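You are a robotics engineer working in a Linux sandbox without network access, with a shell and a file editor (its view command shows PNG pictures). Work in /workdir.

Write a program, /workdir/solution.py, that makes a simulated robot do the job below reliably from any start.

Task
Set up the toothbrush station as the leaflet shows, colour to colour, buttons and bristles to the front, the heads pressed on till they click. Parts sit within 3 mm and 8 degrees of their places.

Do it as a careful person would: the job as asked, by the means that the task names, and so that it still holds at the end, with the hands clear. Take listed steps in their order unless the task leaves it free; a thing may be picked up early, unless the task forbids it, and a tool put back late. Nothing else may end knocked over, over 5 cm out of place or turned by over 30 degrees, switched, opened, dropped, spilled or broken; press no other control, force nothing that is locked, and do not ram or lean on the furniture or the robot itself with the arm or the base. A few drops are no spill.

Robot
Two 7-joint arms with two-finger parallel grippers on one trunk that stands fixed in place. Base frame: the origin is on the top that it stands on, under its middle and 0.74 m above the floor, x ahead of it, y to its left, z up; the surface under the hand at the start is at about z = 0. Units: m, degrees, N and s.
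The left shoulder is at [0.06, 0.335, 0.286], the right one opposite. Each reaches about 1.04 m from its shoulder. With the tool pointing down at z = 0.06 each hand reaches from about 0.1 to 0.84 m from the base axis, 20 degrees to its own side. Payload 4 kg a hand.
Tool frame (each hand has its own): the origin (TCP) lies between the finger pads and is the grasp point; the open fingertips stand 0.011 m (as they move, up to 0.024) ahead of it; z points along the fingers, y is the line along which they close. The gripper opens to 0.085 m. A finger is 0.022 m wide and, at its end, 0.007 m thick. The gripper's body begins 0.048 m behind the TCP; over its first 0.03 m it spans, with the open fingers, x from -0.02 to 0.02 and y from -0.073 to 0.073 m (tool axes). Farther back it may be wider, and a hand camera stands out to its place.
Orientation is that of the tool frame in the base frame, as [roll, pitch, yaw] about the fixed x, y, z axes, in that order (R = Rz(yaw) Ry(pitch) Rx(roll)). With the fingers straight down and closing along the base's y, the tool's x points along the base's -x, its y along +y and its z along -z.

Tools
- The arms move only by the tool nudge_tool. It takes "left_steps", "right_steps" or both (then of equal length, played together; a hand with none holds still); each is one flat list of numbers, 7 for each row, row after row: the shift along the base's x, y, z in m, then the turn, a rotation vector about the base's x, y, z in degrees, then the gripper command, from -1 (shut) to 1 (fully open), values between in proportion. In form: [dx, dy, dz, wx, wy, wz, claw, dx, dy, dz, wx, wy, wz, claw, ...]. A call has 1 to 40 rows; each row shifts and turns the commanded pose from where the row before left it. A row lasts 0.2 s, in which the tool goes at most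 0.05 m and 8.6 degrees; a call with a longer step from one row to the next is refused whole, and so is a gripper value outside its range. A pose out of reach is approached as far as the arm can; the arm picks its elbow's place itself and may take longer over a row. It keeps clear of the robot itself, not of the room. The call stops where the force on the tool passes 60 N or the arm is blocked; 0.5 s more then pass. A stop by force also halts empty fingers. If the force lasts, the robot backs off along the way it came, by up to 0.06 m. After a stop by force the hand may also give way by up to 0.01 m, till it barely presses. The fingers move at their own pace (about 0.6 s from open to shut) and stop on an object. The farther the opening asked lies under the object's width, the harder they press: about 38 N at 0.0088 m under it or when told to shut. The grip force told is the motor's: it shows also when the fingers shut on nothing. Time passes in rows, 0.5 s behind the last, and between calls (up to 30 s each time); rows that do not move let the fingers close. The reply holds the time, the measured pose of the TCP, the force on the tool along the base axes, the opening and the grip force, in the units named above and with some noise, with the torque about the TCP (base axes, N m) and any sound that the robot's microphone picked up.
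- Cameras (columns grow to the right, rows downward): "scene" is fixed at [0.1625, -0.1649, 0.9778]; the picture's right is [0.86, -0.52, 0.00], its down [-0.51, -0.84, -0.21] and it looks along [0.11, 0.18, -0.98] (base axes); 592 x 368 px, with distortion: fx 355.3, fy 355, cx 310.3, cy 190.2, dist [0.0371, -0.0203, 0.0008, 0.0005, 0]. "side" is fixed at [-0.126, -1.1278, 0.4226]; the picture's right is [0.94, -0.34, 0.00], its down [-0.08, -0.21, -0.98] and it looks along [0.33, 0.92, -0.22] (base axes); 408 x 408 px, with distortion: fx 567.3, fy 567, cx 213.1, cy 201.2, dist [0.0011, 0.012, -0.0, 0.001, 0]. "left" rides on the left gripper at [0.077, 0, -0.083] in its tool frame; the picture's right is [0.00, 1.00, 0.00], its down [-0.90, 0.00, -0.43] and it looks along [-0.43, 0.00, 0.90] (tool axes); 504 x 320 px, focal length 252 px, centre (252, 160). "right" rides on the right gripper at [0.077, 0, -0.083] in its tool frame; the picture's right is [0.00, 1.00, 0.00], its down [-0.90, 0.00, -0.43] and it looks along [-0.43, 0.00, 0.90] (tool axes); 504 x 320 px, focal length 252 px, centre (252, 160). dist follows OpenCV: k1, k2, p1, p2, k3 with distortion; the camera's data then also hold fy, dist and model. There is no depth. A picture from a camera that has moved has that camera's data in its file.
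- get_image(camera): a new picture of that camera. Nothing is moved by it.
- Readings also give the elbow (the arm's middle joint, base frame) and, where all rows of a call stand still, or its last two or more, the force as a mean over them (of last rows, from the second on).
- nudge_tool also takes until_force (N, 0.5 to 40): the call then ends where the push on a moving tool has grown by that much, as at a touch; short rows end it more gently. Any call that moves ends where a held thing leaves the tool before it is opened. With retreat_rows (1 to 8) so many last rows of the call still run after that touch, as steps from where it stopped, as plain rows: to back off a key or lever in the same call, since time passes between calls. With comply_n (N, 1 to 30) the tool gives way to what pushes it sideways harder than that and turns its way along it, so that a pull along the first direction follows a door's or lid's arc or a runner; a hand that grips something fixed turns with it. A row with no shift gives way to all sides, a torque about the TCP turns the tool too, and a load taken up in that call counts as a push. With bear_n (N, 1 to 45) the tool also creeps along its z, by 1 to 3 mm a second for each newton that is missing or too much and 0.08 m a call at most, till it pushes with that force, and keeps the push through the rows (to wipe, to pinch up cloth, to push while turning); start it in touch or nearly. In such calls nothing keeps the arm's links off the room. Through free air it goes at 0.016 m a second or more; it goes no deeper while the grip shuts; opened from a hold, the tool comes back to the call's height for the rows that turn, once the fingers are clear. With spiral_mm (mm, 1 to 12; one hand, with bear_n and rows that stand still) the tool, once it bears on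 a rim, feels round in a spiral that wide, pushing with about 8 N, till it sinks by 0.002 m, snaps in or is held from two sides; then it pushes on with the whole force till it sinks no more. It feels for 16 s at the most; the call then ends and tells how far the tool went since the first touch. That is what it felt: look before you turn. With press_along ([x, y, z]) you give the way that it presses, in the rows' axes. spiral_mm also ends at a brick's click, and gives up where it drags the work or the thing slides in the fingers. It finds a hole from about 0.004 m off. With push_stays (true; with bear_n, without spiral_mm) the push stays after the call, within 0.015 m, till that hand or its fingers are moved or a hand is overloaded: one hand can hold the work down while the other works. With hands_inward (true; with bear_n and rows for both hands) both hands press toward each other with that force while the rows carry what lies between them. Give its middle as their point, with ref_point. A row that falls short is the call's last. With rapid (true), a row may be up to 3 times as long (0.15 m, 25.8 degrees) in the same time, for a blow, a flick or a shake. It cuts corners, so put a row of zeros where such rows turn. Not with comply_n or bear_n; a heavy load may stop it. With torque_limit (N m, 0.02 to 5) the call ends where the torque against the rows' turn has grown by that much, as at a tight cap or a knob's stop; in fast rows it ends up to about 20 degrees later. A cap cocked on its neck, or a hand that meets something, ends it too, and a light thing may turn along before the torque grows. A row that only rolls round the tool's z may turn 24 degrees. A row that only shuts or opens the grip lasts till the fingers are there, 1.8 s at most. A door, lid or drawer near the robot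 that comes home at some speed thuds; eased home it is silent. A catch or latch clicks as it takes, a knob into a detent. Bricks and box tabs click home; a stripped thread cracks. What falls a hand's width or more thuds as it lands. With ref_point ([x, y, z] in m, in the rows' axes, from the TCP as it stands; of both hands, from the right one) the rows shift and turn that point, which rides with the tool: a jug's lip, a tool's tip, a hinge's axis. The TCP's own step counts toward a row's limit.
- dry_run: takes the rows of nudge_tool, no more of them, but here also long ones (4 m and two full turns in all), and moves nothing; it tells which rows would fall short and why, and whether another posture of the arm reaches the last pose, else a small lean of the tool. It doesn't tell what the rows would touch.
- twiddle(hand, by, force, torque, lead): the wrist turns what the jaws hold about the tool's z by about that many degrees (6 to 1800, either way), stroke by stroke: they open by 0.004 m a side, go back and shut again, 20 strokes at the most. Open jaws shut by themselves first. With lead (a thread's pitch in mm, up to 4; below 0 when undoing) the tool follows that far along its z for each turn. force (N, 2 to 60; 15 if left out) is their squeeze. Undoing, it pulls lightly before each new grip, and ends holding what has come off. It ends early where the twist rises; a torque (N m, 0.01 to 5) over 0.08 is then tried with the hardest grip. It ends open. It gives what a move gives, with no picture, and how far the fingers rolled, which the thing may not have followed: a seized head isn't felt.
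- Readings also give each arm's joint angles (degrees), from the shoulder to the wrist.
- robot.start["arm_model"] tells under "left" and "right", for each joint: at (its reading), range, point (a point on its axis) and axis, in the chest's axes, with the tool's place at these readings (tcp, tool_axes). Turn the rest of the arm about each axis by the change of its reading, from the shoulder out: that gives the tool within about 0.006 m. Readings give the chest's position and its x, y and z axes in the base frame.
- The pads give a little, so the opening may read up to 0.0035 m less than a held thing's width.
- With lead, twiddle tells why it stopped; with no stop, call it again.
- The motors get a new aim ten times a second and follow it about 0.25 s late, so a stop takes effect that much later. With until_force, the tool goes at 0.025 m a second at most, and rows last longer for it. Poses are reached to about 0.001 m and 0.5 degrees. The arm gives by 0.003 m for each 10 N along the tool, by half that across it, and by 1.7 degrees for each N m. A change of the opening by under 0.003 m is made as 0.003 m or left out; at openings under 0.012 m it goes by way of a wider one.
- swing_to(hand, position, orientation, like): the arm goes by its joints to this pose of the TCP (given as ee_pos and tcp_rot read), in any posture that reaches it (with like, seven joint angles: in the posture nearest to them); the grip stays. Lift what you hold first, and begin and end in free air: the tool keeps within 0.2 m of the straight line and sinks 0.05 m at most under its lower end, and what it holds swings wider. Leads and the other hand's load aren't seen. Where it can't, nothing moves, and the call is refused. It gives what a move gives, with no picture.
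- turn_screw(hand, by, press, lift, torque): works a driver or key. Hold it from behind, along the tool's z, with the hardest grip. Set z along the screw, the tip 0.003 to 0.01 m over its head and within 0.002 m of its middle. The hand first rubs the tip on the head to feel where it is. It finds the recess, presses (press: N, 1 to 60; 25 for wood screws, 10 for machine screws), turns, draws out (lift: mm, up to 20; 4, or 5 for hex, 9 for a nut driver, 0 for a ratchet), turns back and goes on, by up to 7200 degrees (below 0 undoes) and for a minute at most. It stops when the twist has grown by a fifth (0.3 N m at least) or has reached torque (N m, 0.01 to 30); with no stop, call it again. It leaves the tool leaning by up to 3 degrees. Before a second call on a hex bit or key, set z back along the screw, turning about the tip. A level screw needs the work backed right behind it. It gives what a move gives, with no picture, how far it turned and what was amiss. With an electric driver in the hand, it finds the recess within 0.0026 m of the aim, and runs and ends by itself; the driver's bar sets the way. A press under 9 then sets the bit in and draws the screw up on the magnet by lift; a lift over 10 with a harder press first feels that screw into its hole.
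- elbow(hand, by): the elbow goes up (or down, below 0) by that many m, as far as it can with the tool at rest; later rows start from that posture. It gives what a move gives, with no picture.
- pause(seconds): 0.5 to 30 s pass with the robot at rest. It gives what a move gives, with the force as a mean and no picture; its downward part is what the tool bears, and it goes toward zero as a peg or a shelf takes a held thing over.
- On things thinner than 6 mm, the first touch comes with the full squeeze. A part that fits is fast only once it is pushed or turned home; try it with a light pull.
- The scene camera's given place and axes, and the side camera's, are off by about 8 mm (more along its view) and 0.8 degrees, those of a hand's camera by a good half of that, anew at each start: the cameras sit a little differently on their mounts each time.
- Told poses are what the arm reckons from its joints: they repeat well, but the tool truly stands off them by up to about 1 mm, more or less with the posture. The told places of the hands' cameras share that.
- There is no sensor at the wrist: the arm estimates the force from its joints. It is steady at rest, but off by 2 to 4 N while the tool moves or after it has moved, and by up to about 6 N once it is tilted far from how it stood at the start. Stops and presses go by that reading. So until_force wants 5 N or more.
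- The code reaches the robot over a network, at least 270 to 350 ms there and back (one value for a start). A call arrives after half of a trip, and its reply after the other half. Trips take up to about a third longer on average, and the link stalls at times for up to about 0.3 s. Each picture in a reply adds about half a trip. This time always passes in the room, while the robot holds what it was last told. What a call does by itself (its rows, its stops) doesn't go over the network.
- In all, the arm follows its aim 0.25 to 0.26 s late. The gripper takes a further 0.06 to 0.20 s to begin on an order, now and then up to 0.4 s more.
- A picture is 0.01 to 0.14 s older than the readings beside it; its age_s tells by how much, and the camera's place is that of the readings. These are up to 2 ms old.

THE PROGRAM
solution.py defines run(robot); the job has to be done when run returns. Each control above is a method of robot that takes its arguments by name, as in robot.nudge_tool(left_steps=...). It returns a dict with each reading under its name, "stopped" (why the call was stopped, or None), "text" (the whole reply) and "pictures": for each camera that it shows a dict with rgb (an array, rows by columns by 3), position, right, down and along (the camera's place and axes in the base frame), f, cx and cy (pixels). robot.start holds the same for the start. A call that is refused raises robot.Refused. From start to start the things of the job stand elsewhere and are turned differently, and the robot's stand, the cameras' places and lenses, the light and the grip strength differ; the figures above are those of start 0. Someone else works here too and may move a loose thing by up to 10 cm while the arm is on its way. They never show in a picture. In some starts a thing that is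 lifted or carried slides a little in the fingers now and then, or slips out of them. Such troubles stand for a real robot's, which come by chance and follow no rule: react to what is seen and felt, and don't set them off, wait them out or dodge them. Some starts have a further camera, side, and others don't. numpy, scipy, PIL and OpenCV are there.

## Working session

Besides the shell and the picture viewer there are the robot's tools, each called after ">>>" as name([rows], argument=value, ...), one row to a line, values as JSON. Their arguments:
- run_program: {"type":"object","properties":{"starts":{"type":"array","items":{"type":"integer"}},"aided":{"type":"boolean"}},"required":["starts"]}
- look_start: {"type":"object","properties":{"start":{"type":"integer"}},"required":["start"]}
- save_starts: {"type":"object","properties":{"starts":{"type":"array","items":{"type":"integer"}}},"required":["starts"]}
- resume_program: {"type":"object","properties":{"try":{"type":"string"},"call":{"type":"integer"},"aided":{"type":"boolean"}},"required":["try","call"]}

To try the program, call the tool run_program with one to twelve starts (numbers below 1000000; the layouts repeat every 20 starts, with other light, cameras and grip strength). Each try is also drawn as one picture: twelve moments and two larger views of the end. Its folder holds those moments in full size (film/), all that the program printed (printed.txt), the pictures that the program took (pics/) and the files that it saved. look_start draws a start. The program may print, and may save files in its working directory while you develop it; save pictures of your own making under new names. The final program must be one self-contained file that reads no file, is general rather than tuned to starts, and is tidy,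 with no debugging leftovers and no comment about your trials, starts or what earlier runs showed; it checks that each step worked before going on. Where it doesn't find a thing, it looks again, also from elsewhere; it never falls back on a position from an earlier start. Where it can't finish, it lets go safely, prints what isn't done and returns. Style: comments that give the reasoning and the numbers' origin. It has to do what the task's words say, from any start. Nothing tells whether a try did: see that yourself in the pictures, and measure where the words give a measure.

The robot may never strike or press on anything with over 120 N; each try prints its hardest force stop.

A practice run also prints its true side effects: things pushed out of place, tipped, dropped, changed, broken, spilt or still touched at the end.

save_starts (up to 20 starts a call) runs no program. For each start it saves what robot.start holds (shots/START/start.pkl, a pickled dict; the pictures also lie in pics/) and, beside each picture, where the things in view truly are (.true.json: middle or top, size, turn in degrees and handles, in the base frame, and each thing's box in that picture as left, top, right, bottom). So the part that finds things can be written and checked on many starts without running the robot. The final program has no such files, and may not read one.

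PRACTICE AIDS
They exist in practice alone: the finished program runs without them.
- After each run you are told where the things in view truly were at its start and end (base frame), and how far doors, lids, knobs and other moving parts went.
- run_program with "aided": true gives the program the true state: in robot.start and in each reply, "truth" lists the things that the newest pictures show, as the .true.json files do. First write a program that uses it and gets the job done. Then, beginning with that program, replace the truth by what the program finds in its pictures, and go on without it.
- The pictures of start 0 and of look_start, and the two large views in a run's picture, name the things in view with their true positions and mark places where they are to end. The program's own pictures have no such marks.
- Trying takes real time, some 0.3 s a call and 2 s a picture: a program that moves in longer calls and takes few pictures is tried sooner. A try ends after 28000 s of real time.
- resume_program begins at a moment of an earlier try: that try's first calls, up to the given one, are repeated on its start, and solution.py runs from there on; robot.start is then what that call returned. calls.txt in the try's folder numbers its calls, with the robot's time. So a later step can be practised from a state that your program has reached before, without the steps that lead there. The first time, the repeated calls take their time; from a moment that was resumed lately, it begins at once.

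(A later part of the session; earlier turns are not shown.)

```bash
cd /workdir; cat src/f_job.py; cat dev/dbg.py; cat dev/ed.py; cat dev/lg.sh
```

```text
# ---------------------------------------------------------------------------------------------
# The job
# ---------------------------------------------------------------------------------------------
class Setback(Exception):
    """A step did not work.  The part is looked for anew and tried again."""


class Job:
    MOST_TRIES = 10  # for each part

    def __init__(self, robot):
        self.hands = [Hand(robot, 'left'), Hand(robot, 'right')]
        self.scene = Scene()
        self.active = None  # the one hand that is away from its park

    # ----- getting about -----
    def use(self, hand):
        if hand is not self.active:
            self.park()
        self.active = hand

    def park(self):
        hand = self.active
        if hand is not None:
            path = [hand.park] if self.scene.station is None else Room(self.scene, hand).route(hand.park)
            if path is None or not hand.move(*path):
                hand.swing_to_park()
        self.active = None

    def travel(self, hand, target, without=()):
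        self.use(hand)
        path = Room(self.scene, hand, without).route(target)
        return path is not None and hand.move(*path)

    def back_off(self, part):
        """Straight up, until the fingers are over the part, or over anything if it is lost."""
        hand = self.active
        top = 0.2 if part.pose is None else carry(part.pose, part.hull)[:, 2].max()
        lowest = carry(hand.pose, finger_points(hand.jaws))[:, 2].min()
        hand.move(raised(hand.pose, max(0.0, top + 0.015 - lowest)), step=0.02)

    # ----- looking -----
    def calibrate(self, hand, guess, turns):
        """Seen from four sides, the station's frames tell its place and the camera's mount apart."""
        self.use(hand)
        bearing = np.degrees(np.arctan2(*(guess[:2] - hand.shoulder[:2])[::-1]))
        views = []
        for shift, distance, twist in zip((0.07, 0, -0.07, 0), (0.27, 0.29, 0.30, 0.29), turns):
            point = [guess[0], guess[1] + shift * hand.side, STATION_TOP]
            hand.move(looking_at(point, distance, yaw=180 + bearing + twist * hand.side))
            views.append(hand.picture())
        matches = [match_station(view, guess, 0.024, 0.001, (-4, -2, 0, 2, 4)) for view in views]
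        good = [(view, station) for view, (score, station) in zip(views, matches) if score > 0.3]
        if len(good) < 3:
            return None, views
        hand.white = np.median([station_white(*pair) for pair in good], axis=0)
        station, count = fit_station(*zip(*good), calibrate=True)
        return station if count > 150 else None, views  # of 108 edge points in each picture

    def survey(self, hand, x=0.25, lean=-15):
        """Two pictures from over all things, which together show this hand's half of the table."""
        self.use(hand)
        views = []
        for y in (0.28, 0.05):
            hand.move(looking_at([x, y * hand.side, 0], 0.43, lean_y=lean))
            views.append(hand.picture())
        return views

    def get_bearings(self):
        """Find the station, calibrate both cameras on it and find the parts; False without a station."""
        views, stations = [], []
        for hand in self.hands:
            hand.swing_to_park()
        for hand in self.hands[::-1]:
            for x, lean, turns in ((0.25, -15, (135, 45, -45, -135)), (0.35, -25, (110, 20, -70, -140)),
                                   (0.2, 0, (140, 70, -20, -110))):
                overview = self.survey(hand, x, lean)
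                guess = stations[0] if stations else max(
                    (match_station(view, np.array([0.3, 0, 0]), 0.2, 0.004, range(-30, 31, 6)) for view in overview),
                    key=lambda match: match[0])[1]
                station, close = self.calibrate(hand, guess, turns)
                if station is not None:
                    break
            else:
                return False
            stations.append(station)
            views += overview + close[::2]
        self.scene.set_station(np.mean(stations, axis=0))
        self.hands[0].wall = self.scene.wall
        for part in self.scene.parts:
            part.pose = Finder(self.scene, part, views).search()
            if part.stand is not None and part.pose is not None and part.pose[2, 2] > 0.95:
                self.scene.stands.append(part.stand + part.pose[:3, 3] * [1, 1, 0])
        return True

    def look(self, part, point, distance, taken, floor=0.0):
        """Two pictures of a point, from other directions than those taken (which it adds to)."""
        spots = point[None] if part.pose is None else carry(part.pose, np.outer(spaced(-0.5, 0.9, 0.3), UP) * part.hull[:, 2].max())
        front = -part.pose[:3, 0] if part.pose is not None and not part.round else None
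        near = self.hands[0] if point[1] > 0 else self.hands[1]
        hands = [self.active or near] if abs(point[1]) < 0.16 else []
        views = []
        for hand in hands + [near]:
            for _ in range(2 - len(views)):
                seeing = Room(self.scene, hand, [part]).viewpoints(point, distance, spots, taken, None if views else front, floor)
                if any(self.travel(hand, pose) for pose in seeing[:4]):
                    hand.set_jaws(FULL_OPENING)
                    views.append(hand.picture())
                    taken.append(unit(views[-1].eye - point))
        return views

    def notice_changes(self, views, but):
        """Other parts may have been moved; they are in the way where they are now."""
        for part in self.scene.parts:
            if part is not but and not part.done:
                finder = Finder(self.scene, part, views)
                if part.pose is None or finder.gone(part.pose):
                    found = finder.search()
                    part.pose = part.pose if found is None else found

    def search(self, part, around):
        """Look for a lost part in ever wider circles, from over all things."""
        x, y = self.scene.station[:2]
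        places = [around[:2], around[:2]] + [(x + dx, y + dy) for dx in (-0.08, 0.1, -0.17) for dy in (0.2, 0, -0.2, 0.4, -0.4)]
        taken = []
        for number, place in enumerate(places[:2] + sorted(places[2:], key=lambda p: np.linalg.norm(p - around[:2]))):
            views = self.look(part, np.r_[place, 0.02], 0.33, taken if number < 2 else [], floor=0.21)
            pose = Finder(self.scene, part, views).search() if views else None
            if pose is not None:
                return pose
        return None

    def locate(self, part):
        """Find the part's pose in two close pictures; False if it is nowhere to be seen."""
        taken, goal = [], self.scene.goal(part)
        for _ in range(5):
            if part.pose is None:
                part.pose, taken = self.search(part, part.last_seen), []
            if part.pose is None:
                return False
            part.last_seen = part.pose[:3, 3]
            views = self.look(part, part.last_seen, 0.19 + 0.7 * part.hull[:, 2].max(), taken)
            finder = Finder(self.scene, part, views)
            starts = [part.pose]
            if isinstance(part, Head) and self.on_its_axis(part):
                starts.append(raised(goal, Head.CLICK))
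            part.pose, part.views = finder.find(starts) if views else None, views
            self.notice_changes(views, but=part)
            if part.pose is not None and len(views) > 1 and np.linalg.norm(part.pose[:3, 3] - part.last_seen) < 0.03:
                return True
        return False

    def follow_station(self, view):
        """Measure the station again, with this hand in this posture: its errors then cancel."""
        scene, solids = self.scene, self.scene.solids()
        score, guess = match_station(view, scene.station, 0.006, 0.001, (-2, 0, 2), solids)
        if score < 0.25:
            far_score, far_guess = match_station(view, scene.station, 0.11, 0.003, range(-20, 21, 4), solids)
            if far_score > max(0.2, 2 * score):
                score, guess = match_station(view, far_guess, 0.004, 0.001, (-2, 0, 2), solids)
        if score > 0.1:
            station, count = fit_station([view], [guess], False, solids)
            if count >= 25:
                scene.set_station(station)

    # ----- judging -----
    def offset(self, part):
        return np.linalg.inv(self.scene.goal(part)) @ part.pose

    def on_its_axis(self, part):
        offset = self.offset(part)
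        return np.linalg.norm(offset[:2, 3]) < 0.005 and abs(offset[2, 3]) < 0.014 and offset[2, 2] > 0.98

    def in_place(self, part):
        """Socket, hole and shaft centre a part and a socket squares it, so what is left to see is that
        it is all the way down (half a head's click) and faces the front."""
        offset = self.offset(part)
        return self.on_its_axis(part) and offset[2, 3] < Head.CLICK / 2 and (part.round or offset[0, 0] > 0.93)

    # ----- handling -----
    def grasp(self, part, move, look=True):
        hand = move.hand
        self.use(hand)
        hand.set_jaws(move.opening)
        lowest = carry(move.pick, finger_points(move.opening))[:, 2].min()
        height = carry(part.pose, part.hull)[:, 2].max() + 0.02 - lowest
        if not self.travel(hand, raised(move.pick, height)):
            part.bad_picks.append(move.pick)
            raise Setback('the hand did not get over it')
        if look:  # the last look is by the hand that takes it, as late as can be
            view = hand.picture()
            if Finder(self.scene, part, [view]).gone(part.pose, 0.3):
                raise Setback('it is no longer where it was')
            pose = Finder(self.scene, part, part.views + [view] * 2).refine(part.pose, SHIFTED, rounds=6)
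            part.pose, move.pick = pose, frame(pose[:3, 3] - part.pose[:3, 3]) @ move.pick
        hand.trim(raised(move.pick, height - 0.012))
        touched = hand.feel(move.pick, 8, step=0.004)
        if touched and hand.miss(move.pick) < 0.003:  # the fingertips are on the ground
            move.pick = raised(move.pick, hand.pose[2, 3] - move.pick[2, 3] + 0.001)
        elif touched:
            part.bad_picks.append(move.pick)
            raise Setback('the fingers met something on the way down')
        if not hand.trim(move.pick):
            part.bad_picks.append(move.pick)
            raise Setback('the arm fell short')
        hand.set_jaws(move.hold.width - 0.01)  # 9 mm under the width gives the full squeeze
        if not hand.holding() or abs(hand.opening - move.hold.width) > (0.003 if move.final else 0.006):
            hand.set_jaws(move.opening)
            part.bad_picks.append(move.pick)
            raise Setback('the fingers did not close on it as they should')
        # The pads centre and square the part; in their plane it stays as it lay.
        error = np.linalg.inv(move.grip) @ np.linalg.inv(part.pose) @ hand.pose
        roll = Rotation.from_matrix(error[:3, :3]).as_rotvec(degrees=True)
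        move.grip = move.grip @ frame(error[:3, 3] * [1, 0, 1], turn(roll * [0, 1, 0]))
        hand.load = carry(np.linalg.inv(move.grip), part.skin[::7])

    def check_hold(self, part, move):
        """Keep the held part's pose up to date; a Setback if it has left the fingers."""
        hand = move.hand
        part.pose = hand.pose @ np.linalg.inv(move.grip)
        part.last_seen = part.pose[:3, 3]
        if not hand.holding():
            part.over_seat = np.linalg.norm(self.offset(part)[:2, 3]) < 0.012
            hand.load, part.pose = None, None
            hand.set_jaws(move.release)
            raise Setback('it slipped out of the fingers')

    def release(self, part, move):
        part.pose = move.hand.pose @ np.linalg.inv(move.grip)
        move.hand.load = None
        move.hand.set_jaws(move.release)
        self.back_off(part)

    def carry_over(self, part, move, height):
        arrived = self.travel(move.hand, raised(move.rest @ move.grip, height), without=[part])
        self.check_hold(part, move)
        return arrived

    def set_down(self, part, move):
        """Onto a free spot, until it is borne."""
        if self.carry_over(part, move, move.stop + 0.012):
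            move.hand.feel(raised(move.rest @ move.grip, -0.008), 6, step=0.0015)
            self.check_hold(part, move)
            self.release(part, move)
            return True
        return False

    def put_away(self, part, move, start):
        """Get rid of a part that can't go on: onto a free spot, else back, else just down."""
        rest, stop = Planner(self.scene, [move.hand], part).way_out(move)
        for move.rest, move.stop in ([] if rest is None else [(rest, stop)]) + [(start, 0.0)]:
            if self.set_down(part, move):
                return
        move.hand.feel(raised(move.hand.pose, -0.3), 6, step=0.004)
        self.release(part, move)

    def insert(self, part, move):
        """Look, then lower the part past the rim or the shaft's tip; False if it would not go."""
        hand, scene = move.hand, self.scene
        relative = np.linalg.inv(scene.frame) @ move.rest
        for _ in range(3):
            if not self.carry_over(part, move, part.entry + 0.02):
                return False
            view = hand.picture()
            self.follow_station(view)
            move.rest = scene.frame @ relative
            self.follow_load(part, move, view)
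            place = move.rest @ move.grip
            hand.trim(raised(place, part.entry + 0.005))
            self.check_hold(part, move)
            rim = (part.entry + max(move.stop, Head.CLICK * isinstance(part, Head))) / 2
            hand.feel(raised(place, -0.006), 7)
            self.check_hold(part, move)
            if hand.pose[2, 3] - place[2, 3] > rim:
                hand.nudge([hand.pose] * 2, bear_n=10, spiral_mm=5, press_along=[0, 0, -1])
                self.check_hold(part, move)
            if hand.pose[2, 3] - place[2, 3] < rim:
                return True
        return False

    def follow_load(self, part, move, view):
        pass

    def press(self, part, move):
        """Press a head home.  That takes up to 45 N, under which the arm gives by 14 mm."""
        hand = move.hand
        hand.feel(raised(move.rest @ move.grip, -0.018), 38)
        if 'snap' not in hand.heard and 'click' not in hand.heard and hand.holding():
            hand.nudge([hand.pose] * 10, bear_n=45, press_along=[0, 0, -1])

    def ring_is_on(self, ring):
        """A ring hardly shows on a handle of its colour, but the fingers feel it."""
        ring.pose, ring.over_seat = self.scene.goal(ring), False
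        move = Planner(self.scene, self.hands, ring).direct(self.active)
        try:
            if move is not None:
                self.grasp(ring, move, look=False)
                self.release(ring, move)
                return True
        except Setback:
            self.back_off(ring)
        ring.pose = None
        return False

    def advance(self, part):
        """One look at a part and, unless it is in its place, one move."""
        if part.pose is None and part.over_seat:
            if isinstance(part, Ring):
                part.done = self.ring_is_on(part)
                return
            part.pose, part.over_seat = self.scene.goal(part), False
        if not self.locate(part):
            part.done = isinstance(part, Ring) and self.ring_is_on(part)
            part.tries += 3  # the search has been long
            raise Setback('it was not to be seen')
        if self.in_place(part):
            part.done = True
            return
        move, start = Planner(self.scene, self.hands, part).plan(self.active), part.pose
        if move is None:
            part.tries += 2
            raise Setback('there is no room for the fingers')
        on_shaft = isinstance(part, Head) and move.final and self.on_its_axis(part)
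        self.grasp(part, move)
        if on_shaft:  # never lifted, for it may be fast enough to take the handle along
            move.hand.trim(raised(move.rest @ move.grip, start[2, 3] - move.rest[2, 3]))
        elif not (self.insert if move.final else self.set_down)(part, move):
            part.bad_picks.append(move.pick)
            self.put_away(part, move, start)
            raise Setback('it did not get there')
        if move.final:
            if isinstance(part, Head):
                self.press(part, move)
            self.release(part, move)
            # A ring that was held all the way down the shaft is captive; the rest get a look.
            part.pose, part.done = self.scene.goal(part), isinstance(part, Ring)

    def complete(self, part):
        while not part.done and part.tries < self.MOST_TRIES:
            part.tries += 1
            try:
                self.advance(part)
            except Setback as setback:
                print(f'{part.name}: {setback}')
                if self.active is not None:
                    self.back_off(part)

    def run(self):
        if not self.get_bearings():
            return ['the station was not found']
        for part in self.scene.parts:  # in the leaflet's order
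            if part.rests_on is None or part.rests_on.done:
                self.complete(part)
        return [part.name for part in self.scene.parts if not part.done]


def run(robot):
    job = Job(robot)
    missing = job.run()
    job.park()
    print('Not done: ' + ', '.join(missing) if missing else 'The station is set up.')


# ======================= development wrapper (never in the final file) =======================
import pickle, time, traceback
CFG = {}
#CFG#
_log = open('log.txt', 'w', buffering=1); _T = {}; _S = dict(n=0, clock=0, pics=0, t0=time.time()); _keep = []
def _f(a, k=1e3, d=1): return '[' + ' '.join(f'{v:.{d}f}' for v in np.ravel(a) * k) + ']'
def L(*a): print(f"{_S['n']}|{_S['clock']:.0f}s", *a, file=_log)
_USUAL = ('force on the tool changed by as much',)
class _Robot:
    def __init__(s, r): s.r, s.start, s.Refused = r, r.start, r.Refused; _T['t'] = r.start.get('truth', [])
    def __getattr__(s, name):
        def call(**k):
            try: rep = getattr(s.r, name)(**k)
            except s.r.Refused as e: L('!! REFUSED', name, e); raise
            _S['n'] += 1; _S['clock'] = rep.get('clock', _S['clock']) or _S['clock']; _S['pics'] += name == 'get_image'
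            if rep.get('truth'): _T['t'] = rep['truth']
            txt = rep.get('text', '')
            odd = [l for l in txt.splitlines() if any(w in l for w in ('leant', 'blocked', 'heard', 'out of reach', 'left the tool', 'spiral', 'felt', 'sank', 'short', 'itself'))]
            if rep.get('stopped') and not any(u in rep['stopped'] for u in _USUAL): odd.append('STOP ' + rep['stopped'])
            if odd and name != 'elbow': L('!' if 'heard: snap' not in odd[0] else ' ', name, ' / '.join(dict.fromkeys(odd))[:260])
            if 'left_elbow' in rep and name != 'get_image':
                _S['elbow'] = max(_S.get('elbow', 0), rep['left_elbow'][1]); _S['rep'] = rep
            if name == 'elbow': _S['el'] = _S.get('el', 0) + 1
            if CFG.get('verbose') and name != 'get_image':
                h = k.get('hand') or ('left' if 'left_steps' in k else 'right')
                L('   ', name, h[0], _f(rep[h + '_ee_pos'], 1e3, 0), _f(rep[h + '_joint angles'], 1, 0), _f(rep[h + '_force'], 1, 0))
            return rep
        return call
def _truth(part, pose):
    n = 'sonic brush head' if isinstance(part, Head) else 'sand timer' if isinstance(part, Timer) else part.name.replace(' ', ' brush ')
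    ts = [t for t in _T['t'] if t['name'] == n]
    if pose is None or not ts: return ''
    c = pose[:3, 3] - pose[:3, 0] * .0035 * isinstance(part, Head)
    t = min(ts, key=lambda t: np.linalg.norm(t['centre'] - c))
    return f" err{_f(c - t['centre'])} true t{t['tilt']} y{t['yaw']}"
def _p(part, pose=None):
    pose = part.pose if pose is None else pose
    if pose is None: return 'None'
    return f"{_f(pose[:3, 3], 1e3, 0)} t{angle_between(pose[:3, 2], UP):.0f}" + ('' if part.round else f" y{np.degrees(np.arctan2(pose[1, 0], pose[0, 0])):.0f}") + _truth(part, pose)
def _nm(p): return p.name.replace('head for the ', 'HEAD ')
def _wrap(cls, name, after=None, before=None):
    old = getattr(cls, name)
    def new(s, *a, **k):
        if before: before(s, *a, **k)
        r = old(s, *a, **k)
        if after: after(s, r, *a, **k)
        return r
    setattr(cls, name, new)
def _find(s, r, starts):
    q = s.rate(r[None], .002) if r is not None else None
    L('find', _nm(s.part), s.views[0].hand.name[0], _p(s.part, r) if r is not None else 'None', f'c{q[1][0]:.2f} v{q[2][0]:.1f}' if q else '')
def _plan(s, m, active, depth=2):
    if depth == 2:
        if m is None: L('! plan None')
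        else: L('plan', f"{m.hand.name[0]} hold{s.part.holds.index(m.hold)} {'final' if m.final else 'ASIDE ' + _f(m.rest[:3, 3], 1e3, 0) + ' t%.0f' % angle_between(m.rest[:3, 2], UP)} lean {lean_of(m.pick):.0f}>{lean_of(m.rest @ m.grip):.0f} yaw {m.hand.coordinates(m.pick)[5]:.0f} cost {getattr(m, 'total', m.cost):.1f} stop {m.stop * 1e3:.0f}")
def _load0(s, part, move, view):
    _S['g0'] = move.grip.copy()
    if CFG.get('keep'): _keep.append(dict(kind='load', part=part.name, view=_pack(view), grip=move.grip.copy(), truth=_T['t'], station=s.scene.station.copy(), poses=[p.pose for p in s.scene.parts], stands=s.scene.stands, board=s.scene.board))
def _pack(v): return dict(rgb=v.raw, told=v.told, tool=v.tool, opening=v.opening, focal=v.focal, centre=v.centre, mount=v.hand.mount, white=v.hand.white, hand=v.hand.name)
def _load(s, r, part, move, view):
    d = np.linalg.inv(move.grip) @ _S['g0'] if True else 0
    ch = move.hand.pose @ np.linalg.inv(move.grip); ch0 = move.hand.pose @ np.linalg.inv(_S['g0'])
    L('load', _p(part, ch0), '' if np.allclose(ch, ch0) else '=> ' + _p(part, ch), 'S', _f(s.scene.station[:2]), f'{s.scene.station[2]:.1f}')
def _ins(s, r, part, move): L('insert' if r else '! insert FAILED', 'off', _f(move.hand.pose[:3, 3] - (move.rest @ move.grip)[:3, 3]), 'F', _f(_S['rep'][move.hand.name + '_force'], 1, 0))
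def _prs(s, r, part, move): L('press', 'off', _f(move.hand.pose[:3, 3] - (move.rest @ move.grip)[:3, 3]), 'F', _f(_S['rep'][move.hand.name + '_force'], 1, 0))
def _bear(s, r):
    L('bearings', r, s.scene.station, *[_f(h.mount) + _f(h.white, 1, 0) for h in s.hands])
    for p in s.scene.parts: L('  first', _nm(p), _p(p))
def _fnd0(s, starts):
    if CFG.get('keep'): _keep.append(dict(kind='find', part=s.part.name, views=[_pack(v) for v in s.views], starts=starts, truth=_T['t'], station=_S['job'].scene.station.copy(), poses=[p.pose for p in _S['job'].scene.parts], stands=_S['job'].scene.stands, board=_S['job'].scene.board))
_wrap(View, '__init__', lambda s, r, hand, pic: setattr(s, 'raw', np.asarray(pic['rgb'])))
_wrap(Finder, 'find', _find, _fnd0); _wrap(Planner, 'plan', _plan); _wrap(Job, 'follow_load', _load, _load0); _wrap(Job, 'insert', _ins); _wrap(Job, 'press', _prs)
_wrap(Job, 'get_bearings', _bear); _wrap(Job, '__init__', lambda s, r, robot: _S.update(job=s))
_wrap(Job, 'grasp', lambda s, r, part, move, look=True: L('grasp', f'w{move.hand.opening * 1e3:.1f} F{move.hand.squeeze:.0f}', _p(part)))
_wrap(Job, 'search', lambda s, r, part, around: L('! search', _nm(part), _p(part, r) if r is not None else None))
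_wrap(Job, 'ring_is_on', lambda s, r, ring: L('! ring_is_on', r))
_wrap(Room, 'route', lambda s, r, target: r is None and L('! no route', s.hand.name, _f(s.hand.coordinates(s.hand.pose), 1, 2), _f(s.hand.coordinates(target), 1, 2)))
_wrap(Hand, 'move', lambda s, r, *path, **k: r or L('! move failed', s.name, _f(s.coordinates(s.pose), 1, 2), _f(s.coordinates(path[-1]), 1, 2), _f(_S['rep'][s.name + '_joint angles'], 1, 0)))
_wrap(Setback, '__init__', lambda s, r, why: L('! SETBACK', why))
def _chg0(s, views, but): _S['poses'] = [p.pose for p in s.scene.parts]
def _chg(s, r, views, but):
    for p, q in zip(s.scene.parts, _S['poses']):
        if p.pose is not q and (q is None or np.linalg.norm(p.pose[:3, 3] - q[:3, 3]) > .004): L('! changed', _nm(p), _p(p), 'was', None if q is None else _f(q[:3, 3], 1e3, 0))
_wrap(Job, 'notice_changes', _chg, _chg0)
if CFG.get('drops'):  # own test drops: {part name: share of the way}, by opening the jaws once
    _old_carry = Job.carry_over
    def _carry(s, part, move, height):
        todo = CFG['drops']; key = next((k for k in todo if k in _nm(part) and (('HEAD' in k) == isinstance(part, Head))), None)
        if key:
            share = todo.pop(key); hand = move.hand; path = Room(s.scene, hand, [part]).route(raised(move.rest @ move.grip, height))
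            if share < 0: share = np.random.default_rng(int(abs(hand.mount[0]) * 1e9)+len(todo)).uniform(0, 1)
            q = np.array([hand.coordinates(p) for p in [hand.pose] + path]); d = np.r_[0, np.cumsum(np.linalg.norm(np.diff(q[:, :3], axis=0), axis=1))]
            at = tool_pose([np.interp(share * d[-1], d, c) for c in q.T])
            hand.move(*[p for p, x in zip(path, d[1:]) if x < share * d[-1]], at); j = hand.jaws; hand.set_jaws(move.release + .004); hand.nudge([hand.pose] * 4)
            L('! TEST DROP', _nm(part), f'{share:.2f}', _f(hand.pose[:3, 3], 1e3, 0)); s.check_hold(part, move)
        return _old_carry(s, part, move, height)
    Job.carry_over = _carry
_run = run
def run(robot):
    try: _run(_Robot(robot))
    except Exception: L('!! CRASH', traceback.format_exc()); print('CRASH')
    j = _S['job']
    L('end', f"pics {_S['pics']} elbows {_S.get('el')} max elbow y-wall {_S['elbow'] - (j.scene.wall or 0):.3f} real {time.time() - _S['t0']:.0f}s cpu {time.process_time():.0f}")
    if _keep: pickle.dump(_keep, open('keep.pkl', 'wb'))
def sub(f,*pairs):
    f='/workdir/src/'+f if '/' not in f else f; s=open(f).read()
    for a,b in zip(pairs[::2],pairs[1::2]):
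        assert s.count(a)==1,(s.count(a),a[:80]); s=s.replace(a,b)
    open(f,'w').write(s)
def span(f,a,b,new):
    f='/workdir/src/'+f if '/' not in f else f; s=open(f).read(); i=s.index(a); j=s.index(b,i) if b else len(s)
    open(f,'w').write(s[:i]+new+s[j:])
#!/bin/bash
# lg.sh run from-regex lines
grep -v '  first' /workdir/runs/$1/log.txt | sed -n "/${2:-.}/,\$p" | sed -E 's/ \/ STOP.*//; s/; the commanded pose is now the measured one//; s/stopped in row [0-9]+ \((left|right) hand\): //; s/out of reach, approached as far as the arm can/OOR/; s/ handle//; s/ true / T/' | awk '{k=$2 $3 $4; if (k==p && $3=="no") next; p=k; print}' | cut -c1-${4:-170} | head -${3:-40}
```

```bash
cd /workdir; cat src/c_view.py; cat src/e_plan.py
```

```text
# ---------------------------------------------------------------------------------------------
# Pictures
# ---------------------------------------------------------------------------------------------
def chroma(rgb, white):
    """log(R/G) and log(G/B) against white, which shade hardly changes.  The cameras bleach
    highlights, which the inner logarithm undoes; the 12 calms the noise in the dark."""
    level = np.log(-np.log(1 - np.minimum(rgb * white[1] / white + 12, 270) / 280))
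    return level[..., :2] - level[..., 1:]


def oddness(rgb, white):
    """How much each pixel stands out from its surroundings.  A median over twice a head's width
    keeps the borders between large areas and wipes out all that is slim."""
    around = cv2.medianBlur(rgb.astype(np.uint8), 45).astype(np.float32)
    tint = np.linalg.norm(chroma(rgb, white) - chroma(around, white), axis=-1)
    return ramp(np.hypot(tint, 0.4 * np.log((rgb[..., 1] + 12) / (around[..., 1] + 12))), 0.08, 0.25)


def colour_evidence(rgb, white, colour):
    """How surely each pixel has this colour, from 0 to 1.  The chromas are: board (-0.3, 0.3),
    wood (0.1, 0.2) to (0.45, 0.6), blue (-0.6, -0.85), pink (0.9, -0.3), orange (1.05, 1.0),
    yellow (0.3, 1.6), bristles and sand (-0.35, -0.2).  Each ramp is centred about halfway to the
    neighbouring colour."""
    if colour == 'hole':  # darker than its neighbourhood
        level = rgb.max(axis=2) + 5
        return 1 - cv2.GaussianBlur(level, (0, 0), 1) / cv2.GaussianBlur(cv2.dilate(level, np.ones((13, 13))), (0, 0), 2)
    red, warm = np.moveaxis(chroma(rgb, white), -1, 0)
    lit = ramp(rgb[..., 1] / white[1], 0.12, 0.25)
    if colour == 'blue':
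        return ramp(-warm, 0.15, 0.55) * ramp(-red, -0.3, -0.1)
    if colour == 'pink':
        return ramp(red - warm, 0.2, 0.8) * ramp(red, 0.15, 0.4) * ramp(-warm, -0.3, -0.1)
    if colour == 'orange':
        return ramp(red, 0.48, 0.8) * ramp(warm, 0.2, 0.45) * ramp(red - 0.45 * warm, 0, 0.25)
    if colour == 'yellow':
        return ramp(warm - red, 0.4, 0.9) * ramp(warm, 0.65, 1.0)
    if colour == 'cyan':
        cyan = ramp(-red, 0.05, 0.2) * ramp(-warm, -0.12, 0.02) * ramp(warm, -0.6, -0.4) * lit
        return cyan * oddness(rgb, white) * ramp(-rgb[..., 0], -225, -205)  # overexposed white looks cool, too
    if colour == 'white':
        return ramp(-np.hypot(red, warm - 0.05), -0.4, -0.25) * lit
    # A head is 'pale': in shade it takes on the wood's tint, but it is slim, and neither green nor gaudy.
    pale = ramp(np.hypot(red + 0.31, warm - 0.29), 0.12, 0.26) * ramp(-np.hypot(red - 0.05, warm - 0.1), -0.6, -0.45)
    return cv2.morphologyEx((pale * oddness(rgb, white)).astype(np.float32), cv2.MORPH_OPEN, np.ones((3, 3)))


class View:
    """A picture of a hand camera.  What is hidden, or black in shade, counts as unknown (NaN)."""

    def __init__(self, hand, picture):
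        self.hand, self.tool, self.opening = hand, hand.pose, hand.opening
        self.rgb = cv2.GaussianBlur(np.asarray(picture['rgb'], np.float32), (0, 0), 0.6)
        axes = np.array([picture['right'], picture['down'], picture['along']]).T
        self.told = frame(picture['position'], Rotation.from_matrix(axes).as_matrix())
        self.focal = picture['f']
        self.centre = np.array([picture['cx'], picture['cy']]) - 0.5

    def camera(self, mount=None):
        mount = self.hand.mount if mount is None else mount
        return self.told @ frame(mount[:3], turn(np.degrees(mount[3:])))

    @property
    def eye(self):
        return self.camera()[:3, 3]

    def pixels(self, local):
        return local[..., :2] / np.maximum(local[..., 2:], 1e-3) * self.focal + self.centre

    def project(self, points, mount=None):
        camera = self.camera(mount)
        return self.pixels((points - camera[:3, 3]) @ camera[:3, :3])

    def rays(self, pixels):
        return np.c_[(pixels - self.centre) / self.focal, np.ones(len(pixels))] @ self.camera()[:3, :3].T

    def hidden(self, solids, margin=2):
        """The pixels behind the fingers and behind these convex sets of points."""
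        fingers = [carry(self.tool, np.vstack([box_corners(x, y, [z]) for x, y, z in block]))
                   for block in finger_blocks(self.opening)]
        mask = np.zeros(self.rgb.shape[:2], np.uint8)
        for points in fingers + list(solids):
            corners = np.clip(self.project(points), -3000, 3000).round().astype(np.int32)
            cv2.fillConvexPoly(mask, cv2.convexHull(corners), 1)
        return cv2.dilate(mask, np.ones((2 * margin + 1,) * 2, np.uint8)) > 0

    def evidence(self, colour, solids=()):
        found = colour_evidence(self.rgb, self.hand.white, colour).astype(np.float32)
        black = cv2.erode(self.rgb.max(axis=2), np.ones((3, 3))) < 14
        found[self.hidden(solids) | (black & (colour != 'hole'))] = np.nan
        return found


def sample(image, pixels):
    """Bilinear values at an (n x m x 2) array of pixels; NaN outside of the picture."""
    pixels = np.clip(pixels, -9, 9999).astype(np.float32)
    return np.vstack([cv2.remap(image, part, None, cv2.INTER_LINEAR, borderValue=(np.nan,) * 4)
                      for part in np.array_split(pixels, len(pixels) // 30000 + 1)])


# ---------------------------------------------------------------------------------------------
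# The station.  Its frame: origin on the table under its middle, -x to the front.
# ---------------------------------------------------------------------------------------------
BOARD_TOP, SOCKET_FLOOR, STATION_TOP = 0.009, 0.017, 0.033
SOCKETS = {'blue': 0.068, 'orange': 0.016, 'pink': -0.036}  # y of each colour's socket
TIMER_HOLE = -0.083
FRAME_HALF = np.array([0.0166, 0.0186])  # outer edge of the 4 mm wide coloured frames


def frame_edges(count):
    """Points on the outer edges of the three coloured frames, and their outward normals."""
    along = np.linspace(-0.75, 0.75, count)
    places = [(side, t) for side in (-1, 1) for t in along] + [(t, side) for side in (-1, 1) for t in along]
    normals = np.c_[np.trunc(places), np.zeros(4 * count)]
    points = [np.c_[places * FRAME_HALF + [0, y], np.full(4 * count, STATION_TOP)] for y in SOCKETS.values()]
    return np.array(points), np.array([normals] * 3)


def station_pose(x, y, yaw):
    return frame(np.stack(np.broadcast_arrays(x, y, 0.0), axis=-1), turn_z(yaw))


def match_station(view, guess, reach, step, yaws, solids=()):
    """Search a grid round the guess (x, y, yaw) for the three frames on white."""
    points, normals = frame_edges(2)
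    white = view.evidence('white', solids)
    colours = [view.evidence(colour, solids) for colour in SOCKETS]
    x, y = combinations(*[spaced(-reach, reach, step)] * 2)
    best = (0.0, guess)
    for yaw in guess[2] + np.array(yaws, float):
        poses = station_pose(guess[0] + x, guess[1] + y, yaw)
        match = np.mean([np.nan_to_num(sample(colour, view.project(carry(poses, p - 0.002 * n))) *
                                       sample(white, view.project(carry(poses, p + 0.004 * n))))
                         for colour, p, n in zip(colours, points, normals)], axis=(0, 2))
        i = match.argmax()
        if match[i] > best[0]:
            best = (match[i], np.array([guess[0] + x[i], guess[1] + y[i], yaw]))
    return best


def measure_edges(view, station, solids=()):
    """Find the frames' outer edges within 3 pixels of where this station pose puts them.
    Returns the model points that were found, their pixels and the edge normals in the picture."""
    points, normals = (a.reshape(-1, 3) for a in frame_edges(9))
    pose = station_pose(*station)
    at, outside, beside = (view.project(carry(pose, points + 0.001 * shift))
                           for shift in (0, normals, np.cross(normals, UP)))
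    across = (beside - at)[:, ::-1] * [1, -1]
    across *= (np.sign(np.sum(across * (outside - at), axis=1)) / np.linalg.norm(across, axis=1))[:, None]
    level = view.rgb / view.hand.white
    whiteness = (level.min(axis=2) - 0.7 * level.max(axis=2)).astype(np.float32)  # any colour is low
    whiteness[view.hidden(solids)] = np.nan
    offsets = np.arange(-3.75, 3.8, 0.25)
    profile = sample(whiteness, at[:, None] + offsets[:, None] * across[:, None])
    rise, offsets = np.nan_to_num(profile[:, 6:] - profile[:, :-6]), offsets[3:-3]
    peak = rise.max(axis=1, keepdims=True)
    weight = np.clip(rise - 0.6 * peak, 0, None) * (abs(offsets - offsets[rise.argmax(axis=1), None]) < 1.6)
    shift = weight @ offsets / (weight.sum(axis=1) + 1e-9)
    found = (peak[:, 0] > 0.07) & np.isfinite(profile).all(axis=1)
    return points[found], (at + shift[:, None] * across)[found], across[found]


def fit_station(views, guesses, calibrate, solids=()):
    """The station's (x, y, yaw) from the frames' edges, and with calibrate also the mount of
    the camera.  Blur moves every edge outward alike, which is one more unknown."""
    hand = views[0].hand
    unknowns = np.r_[np.mean(guesses, axis=0), 0.0, hand.mount if calibrate else []]
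    for _ in range(3):
        edges = [measure_edges(view, guess, solids) for view, guess in zip(views, guesses)]

        def residuals(u):
            mount = u[4:] if calibrate else hand.mount
            errors = [np.sum((view.project(carry(station_pose(*u[:3]), points), mount) - at) * across, axis=1) + u[3]
                      for view, (points, at, across) in zip(views, edges)]
            # Mounts are told to about 4 mm and 0.45 degrees; that counts as 0.3 pixels.
            return np.concatenate(errors + [u[3:4], 0.3 * mount / ([0.004] * 3 + [0.008] * 3)])

        scale = np.array([1e-3, 1e-3, 0.3, 1] + [1e-3] * 6)[:len(unknowns)]
        unknowns = least_squares(residuals, unknowns, loss='soft_l1', f_scale=0.4, x_scale=scale).x
        guesses = [unknowns[:3]] * len(views)
        if calibrate:
            hand.mount = unknowns[4:]
    return unknowns[:3], int(np.sum(abs(residuals(unknowns)[:-7]) < 0.7))


def station_white(view, station):
    points, normals = (a.reshape(-1, 3) for a in frame_edges(5))
    around = carry(station_pose(*station), points + 0.006 * normals)
    return np.nanmedian(sample(view.rgb, view.project(around)[None])[0], axis=0)


# ---------------------------------------------------------------------------------------------
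# Planning: routes, viewpoints and grasps
# ---------------------------------------------------------------------------------------------
class Room:
    """The scene as one hand meets it.  The other arm is parked beyond 0.26 m on its own side."""

    def __init__(self, scene, hand, without=()):
        self.hand, self.relief = hand, scene.relief(without)
        heights = self.relief.heights.copy()
        heights[:, self.relief.y * hand.side < -0.26] = TALL
        self.close, roomy = Relief(heights).widened(0.002), Relief(heights.copy())
        roomy.add_block(pillar(*hand.shoulder[:2], FOOT_ZONE, TALL))
        self.upper, self.near = roomy.widened(0.002), roomy.widened(0.006)
        self.wide = Relief(np.maximum(Relief(heights * (heights < TALL)).widened(0.012).heights, self.upper.heights))

    def gap(self, poses, opening):
        """How far the gripper could sink from these poses.  The fingers may pass things at 2 mm, and
        their last 20 mm may enter the zone round the foot; the rest is less exactly known and keeps 6 mm."""
        points = finger_points(opening)
        tips = points[:, 2] > fingertip(opening) - 0.02
        return np.min([self.close.gap(poses, points[tips]), self.upper.gap(poses, points[~tips]),
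                       self.near.gap(poses, BODY_POINTS) - 0.005], axis=0)

    def crowding(self, poses, opening):
        """A cost for poses that pass things more closely than they have to."""
        return (0.3 * (self.near.gap(poses, finger_points(opening)) < -0.002) +
                0.3 * (self.wide.gap(poses, BODY_POINTS) < 0.008))

    def route(self, target):
        """Straight up, across by way of one point, and straight down; None if there is no such way.
        A load is carried low, so that it would not fall far."""
        hand = self.hand
        points = np.vstack([finger_points(hand.jaws)[::3], BODY_POINTS] + ([] if hand.load is None else [hand.load]))
        start = hand.over(hand.pose, 0.008)
        a, b = hand.coordinates(start), hand.coordinates(target)
        x, y, share = combinations(spaced(-0.15, 0.15, 0.05), spaced(-0.15, 0.15, 0.075), (0, 0.5, 1))
        detours = a + np.outer(share, b - a)
        detours[:, :2] = (a + b)[:2] / 2 + np.c_[x, y * max(1, abs(b - a)[1] / 0.3)]
        for vias in ([(a + b)[None] / 2] if hand.load is None else []) + [np.vstack([(a + b) / 2, detours])]:
            ways = np.concatenate([np.linspace(a, vias, 14, axis=1), np.linspace(vias, b, 14, axis=1)], axis=1)
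            ways[..., 2] = 0
            poses = tool_pose(ways)
            lowest = (0.03 if hand.load is None else 0.01) - self.wide.gap(poses, points).min(axis=1)
            length = np.linalg.norm(np.diff(ways[..., :2], axis=1), axis=2).sum(axis=1)
            for extra in (0, 0.06, 0.14):  # near its shoulder the arm reaches better when higher
                height = np.maximum(lowest, min(a[2], b[2])) + extra
                heights = np.linspace(np.maximum(a[2], height), np.maximum(b[2], height), 28, axis=1)
                strain = self.hand.strain(raised(poses, heights))[:, 1:].max(axis=1)
                cost = np.where((strain < 1.15) & (height < 0.45), length + 4 * height + 0.05 * strain, np.inf)
                best = cost.argmin()
                if np.isfinite(cost[best]):
                    corners = [0, 27] if best == 0 else [0, 13, 27]
                    path = [*raised(poses[best, corners], heights[best, corners]), target]
                    return path if np.allclose(start[:2, 3], hand.pose[:2, 3]) else [start] + path
        return None

    def viewpoints(self, point, distance, spots, taken, front=None, floor=0.0):
        """Tool poses to look at a point from, the best first.  Good ones are close, see the spots at a
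        slant, unhidden and against plain ground, and differ from the directions already taken."""
        far, lean, bearing, yaw = combinations((1, 1.2, 1.45), (0, 15, 30, 45), range(0, 360, 45), range(0, 360, 20))
        far, lean, bearing, yaw = (a[(lean > 0) | (bearing == 0)] for a in (far, lean, np.radians(bearing), yaw))
        poses = looking_at(point, far * distance, lean * np.cos(bearing), lean * np.sin(bearing), yaw)
        strain = self.hand.strain(poses)
        usable = (strain < 0.7) & (poses[:, 2, 3] > floor) & (poses[:, 0, 3] > 0.1)  # in front of the arm's foot
        points = np.vstack([finger_points(FULL_OPENING)[::3], finger_points(0.03)[::3], BODY_POINTS])
        usable[usable] = self.wide.gap(poses[usable], points) > 0.025
        if not usable.any():
            return []
        poses = poses[usable]
        eyes = carry(poses, CAMERA_PLACE[None])
        rays = unit(eyes - spots)[:, :, None]
        before, behind = (spots[:, None] + rays * span[:, None] for span in (spaced(0.012, 0.2, 0.004), spaced(-0.3, -0.02, 0.01)))
        hidden = (self.relief.height(before) > before[..., 2]).any(axis=2).mean(axis=1)
        busy = ((self.relief.height(behind) > behind[..., 2]) & (behind[..., 2] > 0.02)).any(axis=2).mean(axis=1)
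        way = unit(eyes[:, 0] - point)
        slant = 45 if np.ptp(spots[:, 2]) > 0.04 else 30
        swing = abs(self.hand.coordinates(poses)[:, 5] - self.hand.coordinates(self.hand.pose)[5])
        cost = ((far - 1 + lean / 120 + 0.4 * strain)[usable] + 2 * hidden + 0.4 * busy + swing / 700 +
                ((angle_between(way, UP) - slant) / 30) ** 2)
        for other in taken:
            cost += 1.5 * ramp(-angle_between(way, other), -55, 0) / len(taken) ** 0.5
        if front is not None:
            cost += 0.8 * ramp(-way @ front, -0.5, 0)
        return poses[np.argsort(cost)[:12]]


class Move:
    """Take a part at pick, with the jaws opened so far, and put it down at rest.  grip is the tool's
    pose in the part's frame; stop is how far over rest the fingers make it stay."""

    def __init__(self, hand, hold, opening, pick, grip, cost):
        self.hand, self.hold, self.opening, self.pick, self.grip, self.cost = hand, hold, opening, pick, grip, cost
        self.rest, self.stop, self.final = None, 0.0, False
        self.release = round(hold.width + 0.009, 4)


class Planner:
    STEEPEST = 60  # lean of the tool beyond which its wrist comes too near the table

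    def __init__(self, scene, hands, part):
        self.scene, self.part = scene, part
        self.rooms = {hand: Room(scene, hand, without=[part]) for hand in hands}

    def picks(self, hand, hold, final):
        """All ways for this hand to take the part by this hold."""
        part, room, tip = self.part, self.rooms[hand], fingertip(hold.width)
        tilts = [t for t in range(-180, 180, 5) if not final or part.reversible or abs(t) <= part.most_lean]
        azimuth, tilt, centre, bite, shift = combinations(hold.azimuths, tilts, hold.centres, part.bites, part.shifts)
        axes = hold.axes @ turn_z(azimuth) @ turn(np.outer(tilt, [0, 1, 0])) @ DOWN
        poses = part.pose @ frame(np.outer(centre, hold.axes[:, 2]), axes) @ frame(np.c_[shift, 0 * shift, bite - tip])
        cost = hold.cost + 20 * abs(shift) - bite
        usable = (lean_of(poses) <= self.STEEPEST) & (abs(poses[:, 2, 1]) < 0.55) & (room.hand.strain(poses) < 1)
        poses, cost = poses[usable], cost[usable]
        if len(poses) == 0:
            return []
        crowded, shut, moves = Room(self.scene, hand), room.gap(poses, hold.width), []
        for play, extra in ((0.018, 0.0), (0.010, 0.5)):
            # The tool goes down as far as it can; what counts is how much the pads then cover.
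            opening = round(hold.width + play, 4)
            lift = np.clip(0.0012 - np.minimum(shut, crowded.close.gap(poses, finger_points(opening)) + 0.0005), 0, None)
            picks = raised(poses, lift)
            grips = np.linalg.inv(part.pose) @ picks
            x, y, z = np.moveaxis(carry(np.linalg.inv(grips), hold.line), -1, 0)
            covered = 0.001 * np.sum((abs(x) < PAD_HALF_WIDTH - 0.002) & (abs(y) < 0.002) &
                                     (z < tip - 0.0005) & (z > tip - PAD_LENGTH + 0.002), axis=1)
            usable = covered >= 0.55 * part.grip
            if part.keep_off is not None:
                x, _, z = np.moveaxis(carry(np.linalg.inv(grips), part.keep_off), -1, 0)
                usable &= ~np.any((abs(x) < PAD_HALF_WIDTH) & (z < tip), axis=1)
            usable[usable] = crowded.gap(picks[usable], opening) > 0
            picks, grips = picks[usable], grips[usable]
            lever = np.linalg.norm((picks[:, :3, 3] + 0.015 * picks[:, :3, 2] - part.pose[:3, 3])[:, :2], axis=1)
            total = ((cost + 2 * np.clip(1 - covered / part.grip, 0, 1))[usable] + extra + 5 * lever +
                     self.effort(room, picks, opening))
            for failed in part.bad_picks:
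                total += np.exp(-np.sum((picks - failed)[:, :3] ** 2 * [8, 8, 8, 2000], axis=(1, 2)))
            moves += [Move(hand, hold, opening, *each) for each in zip(picks, grips, total) if np.isfinite(each[2])]
        return moves

    def effort(self, room, poses, opening):
        """The cost of working at these poses, which are reached and left vertically."""
        strain = np.maximum(room.hand.strain(poses), room.hand.strain(raised(poses, 0.05)))
        return np.where(strain < 1, (lean_of(poses) / 45) ** 2 + 0.5 * strain + room.crowding(poses, opening), np.inf)

    def put_costs(self, move, rests, final):
        """For each of these poses of the held part: the cost of putting it there, and how far over it
        the fingers stop."""
        room, poses = self.rooms[move.hand], rests @ move.grip
        cost, stop = np.full(len(poses), np.inf), np.zeros(len(poses))
        usable = (lean_of(poses) <= (self.part.most_lean + 0.5 if final else self.STEEPEST)) & (room.hand.strain(poses) < 1)
        if usable.any():
            poses = poses[usable]
            gap = np.minimum(room.gap(poses, move.release), room.close.gap(poses, finger_points(move.hold.width)))
            stop[usable] = np.clip(-gap, 0, None)
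            swing = abs(move.hand.coordinates(poses)[:, 5] - move.hand.coordinates(move.pick)[5])
            cost[usable] = self.effort(room, raised(poses, stop[usable]), move.release) + swing / 600
        return np.where(stop <= self.part.slack + 0.0005, cost + 50 * stop, np.inf), stop

    def seats(self):
        part = self.part
        spin, flip = combinations(range(0, 360, 15) if part.round else [0], (0, 180) if part.reversible else [0])
        return self.scene.goal(part) @ frame([0, 0, 0], turn_z(spin) @ turn(np.outer(flip, [1, 0, 0])))

    def free_rests(self, axes):
        """Poses on free spots of the board with these axes, turned about the vertical, and a cost for
        being near other things or the edge."""
        scene, part = self.scene, self.part
        free = abs(scene.relief(without=[part]).heights - BOARD_TOP) < 0.001
        room = Relief(cv2.distanceTransform(free.astype(np.uint8), cv2.DIST_L2, 5) * Relief.CELL)
        x, y, yaw = combinations(spaced(-0.1, 0.1, 0.025), spaced(-0.3, 0.3, 0.025), range(0, 360, 30))
        rests = scene.board @ frame(np.c_[x, y, 0 * x + BOARD_TOP + part.underside(axes)], turn_z(yaw) @ axes)
        space = room.height(carry(rests, part.hull[::2])).min(axis=1)
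        cost = 1.5 * ramp(-space, -0.05, -0.012) + np.linalg.norm(rests[:, :2, 3] - part.pose[:2, 3], axis=1)
        best = np.argsort(np.where(space > 0.012, cost, np.inf))[:min(400, np.sum(space > 0.012))]
        return rests[best], cost[best]

    def direct(self, active):
        """The cheapest move that takes the part to its seat, or None."""
        moves = [move for hand in self.rooms for hold in self.part.holds if hold.final
                 for move in self.picks(hand, hold, True)]
        seats, best, least = self.seats(), None, np.inf
        for move in moves:
            move.cost += 0.15 * (move.hand is not active)
        for move in sorted(moves, key=lambda move: move.cost)[:400]:
            if move.cost >= least:
                break
            cost, stop = self.put_costs(move, seats, True)
            i = cost.argmin()
            if move.cost + cost[i] < least:
                best, least = move, move.cost + cost[i]
                move.rest, move.stop, move.final = seats[i], stop[i], True
        return best

    def aside(self, moves, lying):
        """Moves that stand the part up, or lay it down, on a free spot; the cheapest first."""
        part, options = self.part, []
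        if lying:
            axis = part.pose[:3, 2]
            ways = [turn(unit(upright_turn(axis) + 1e-9) * (90 - angle_between(axis, UP))) @ part.pose[:3, :3]]
        else:
            ways = [np.eye(3)] + [turn([180, 0, 0])] * part.reversible
        for axes in ways:
            rests, crowding = self.free_rests(axes)
            leans = [lean_of(axes @ move.grip[:3, :3]) for move in moves]
            order = np.argsort([move.cost + (lean / 45) ** 2 for move, lean in zip(moves, leans)])
            unlike = {}  # of grips with the same attitude only the cheapest
            for i in order:
                if leans[i] <= self.STEEPEST:
                    unlike.setdefault((moves[i].hand, *moves[i].grip[:3, :3].round(2).ravel()), moves[i])
            for move in list(unlike.values())[:16]:
                cost, stop = self.put_costs(move, rests, False)
                options += [(move.cost + c, move, rest, s) for c, rest, s in zip(cost + crowding, rests, stop) if c < np.inf]
        return sorted(options, key=lambda option: option[0])

    def way_out(self, move):
        """Where the hand can put down what it holds, as it now hangs: (pose, stop) or (None, None)."""
        rests, crowding = self.free_rests(self.part.pose[:3, :3])
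        cost, stop = self.put_costs(move, rests, False)
        best = np.argmin(cost + crowding) if np.isfinite(cost).any() else None
        return (None, None) if best is None else (rests[best], stop[best])

    def plan(self, active, depth=2):
        """The next move toward the seat: there at once, else upright onto a free spot, else laid out
        where it can be taken better.  The latter two only if there is a way on from there."""
        move, part = self.direct(active), self.part
        if move or depth == 0:
            return move
        moves = [move for hand in self.rooms for hold in part.holds for move in self.picks(hand, hold, False)]
        start = part.pose
        for lying in (False, True)[:depth]:
            tried = []
            for _, move, rest, stop in self.aside(moves, lying) if moves else []:
                if len(tried) < 8 and all(np.sum((rest - other) ** 2 * [1, 1, 1, 200]) > 1 for other in tried):
                    tried.append(rest)
                    part.pose = rest
                    onward = self.plan(move.hand, int(lying))
                    part.pose = start
                    if onward:
                        move.rest, move.stop = rest, stop
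                        return move
        return None
```

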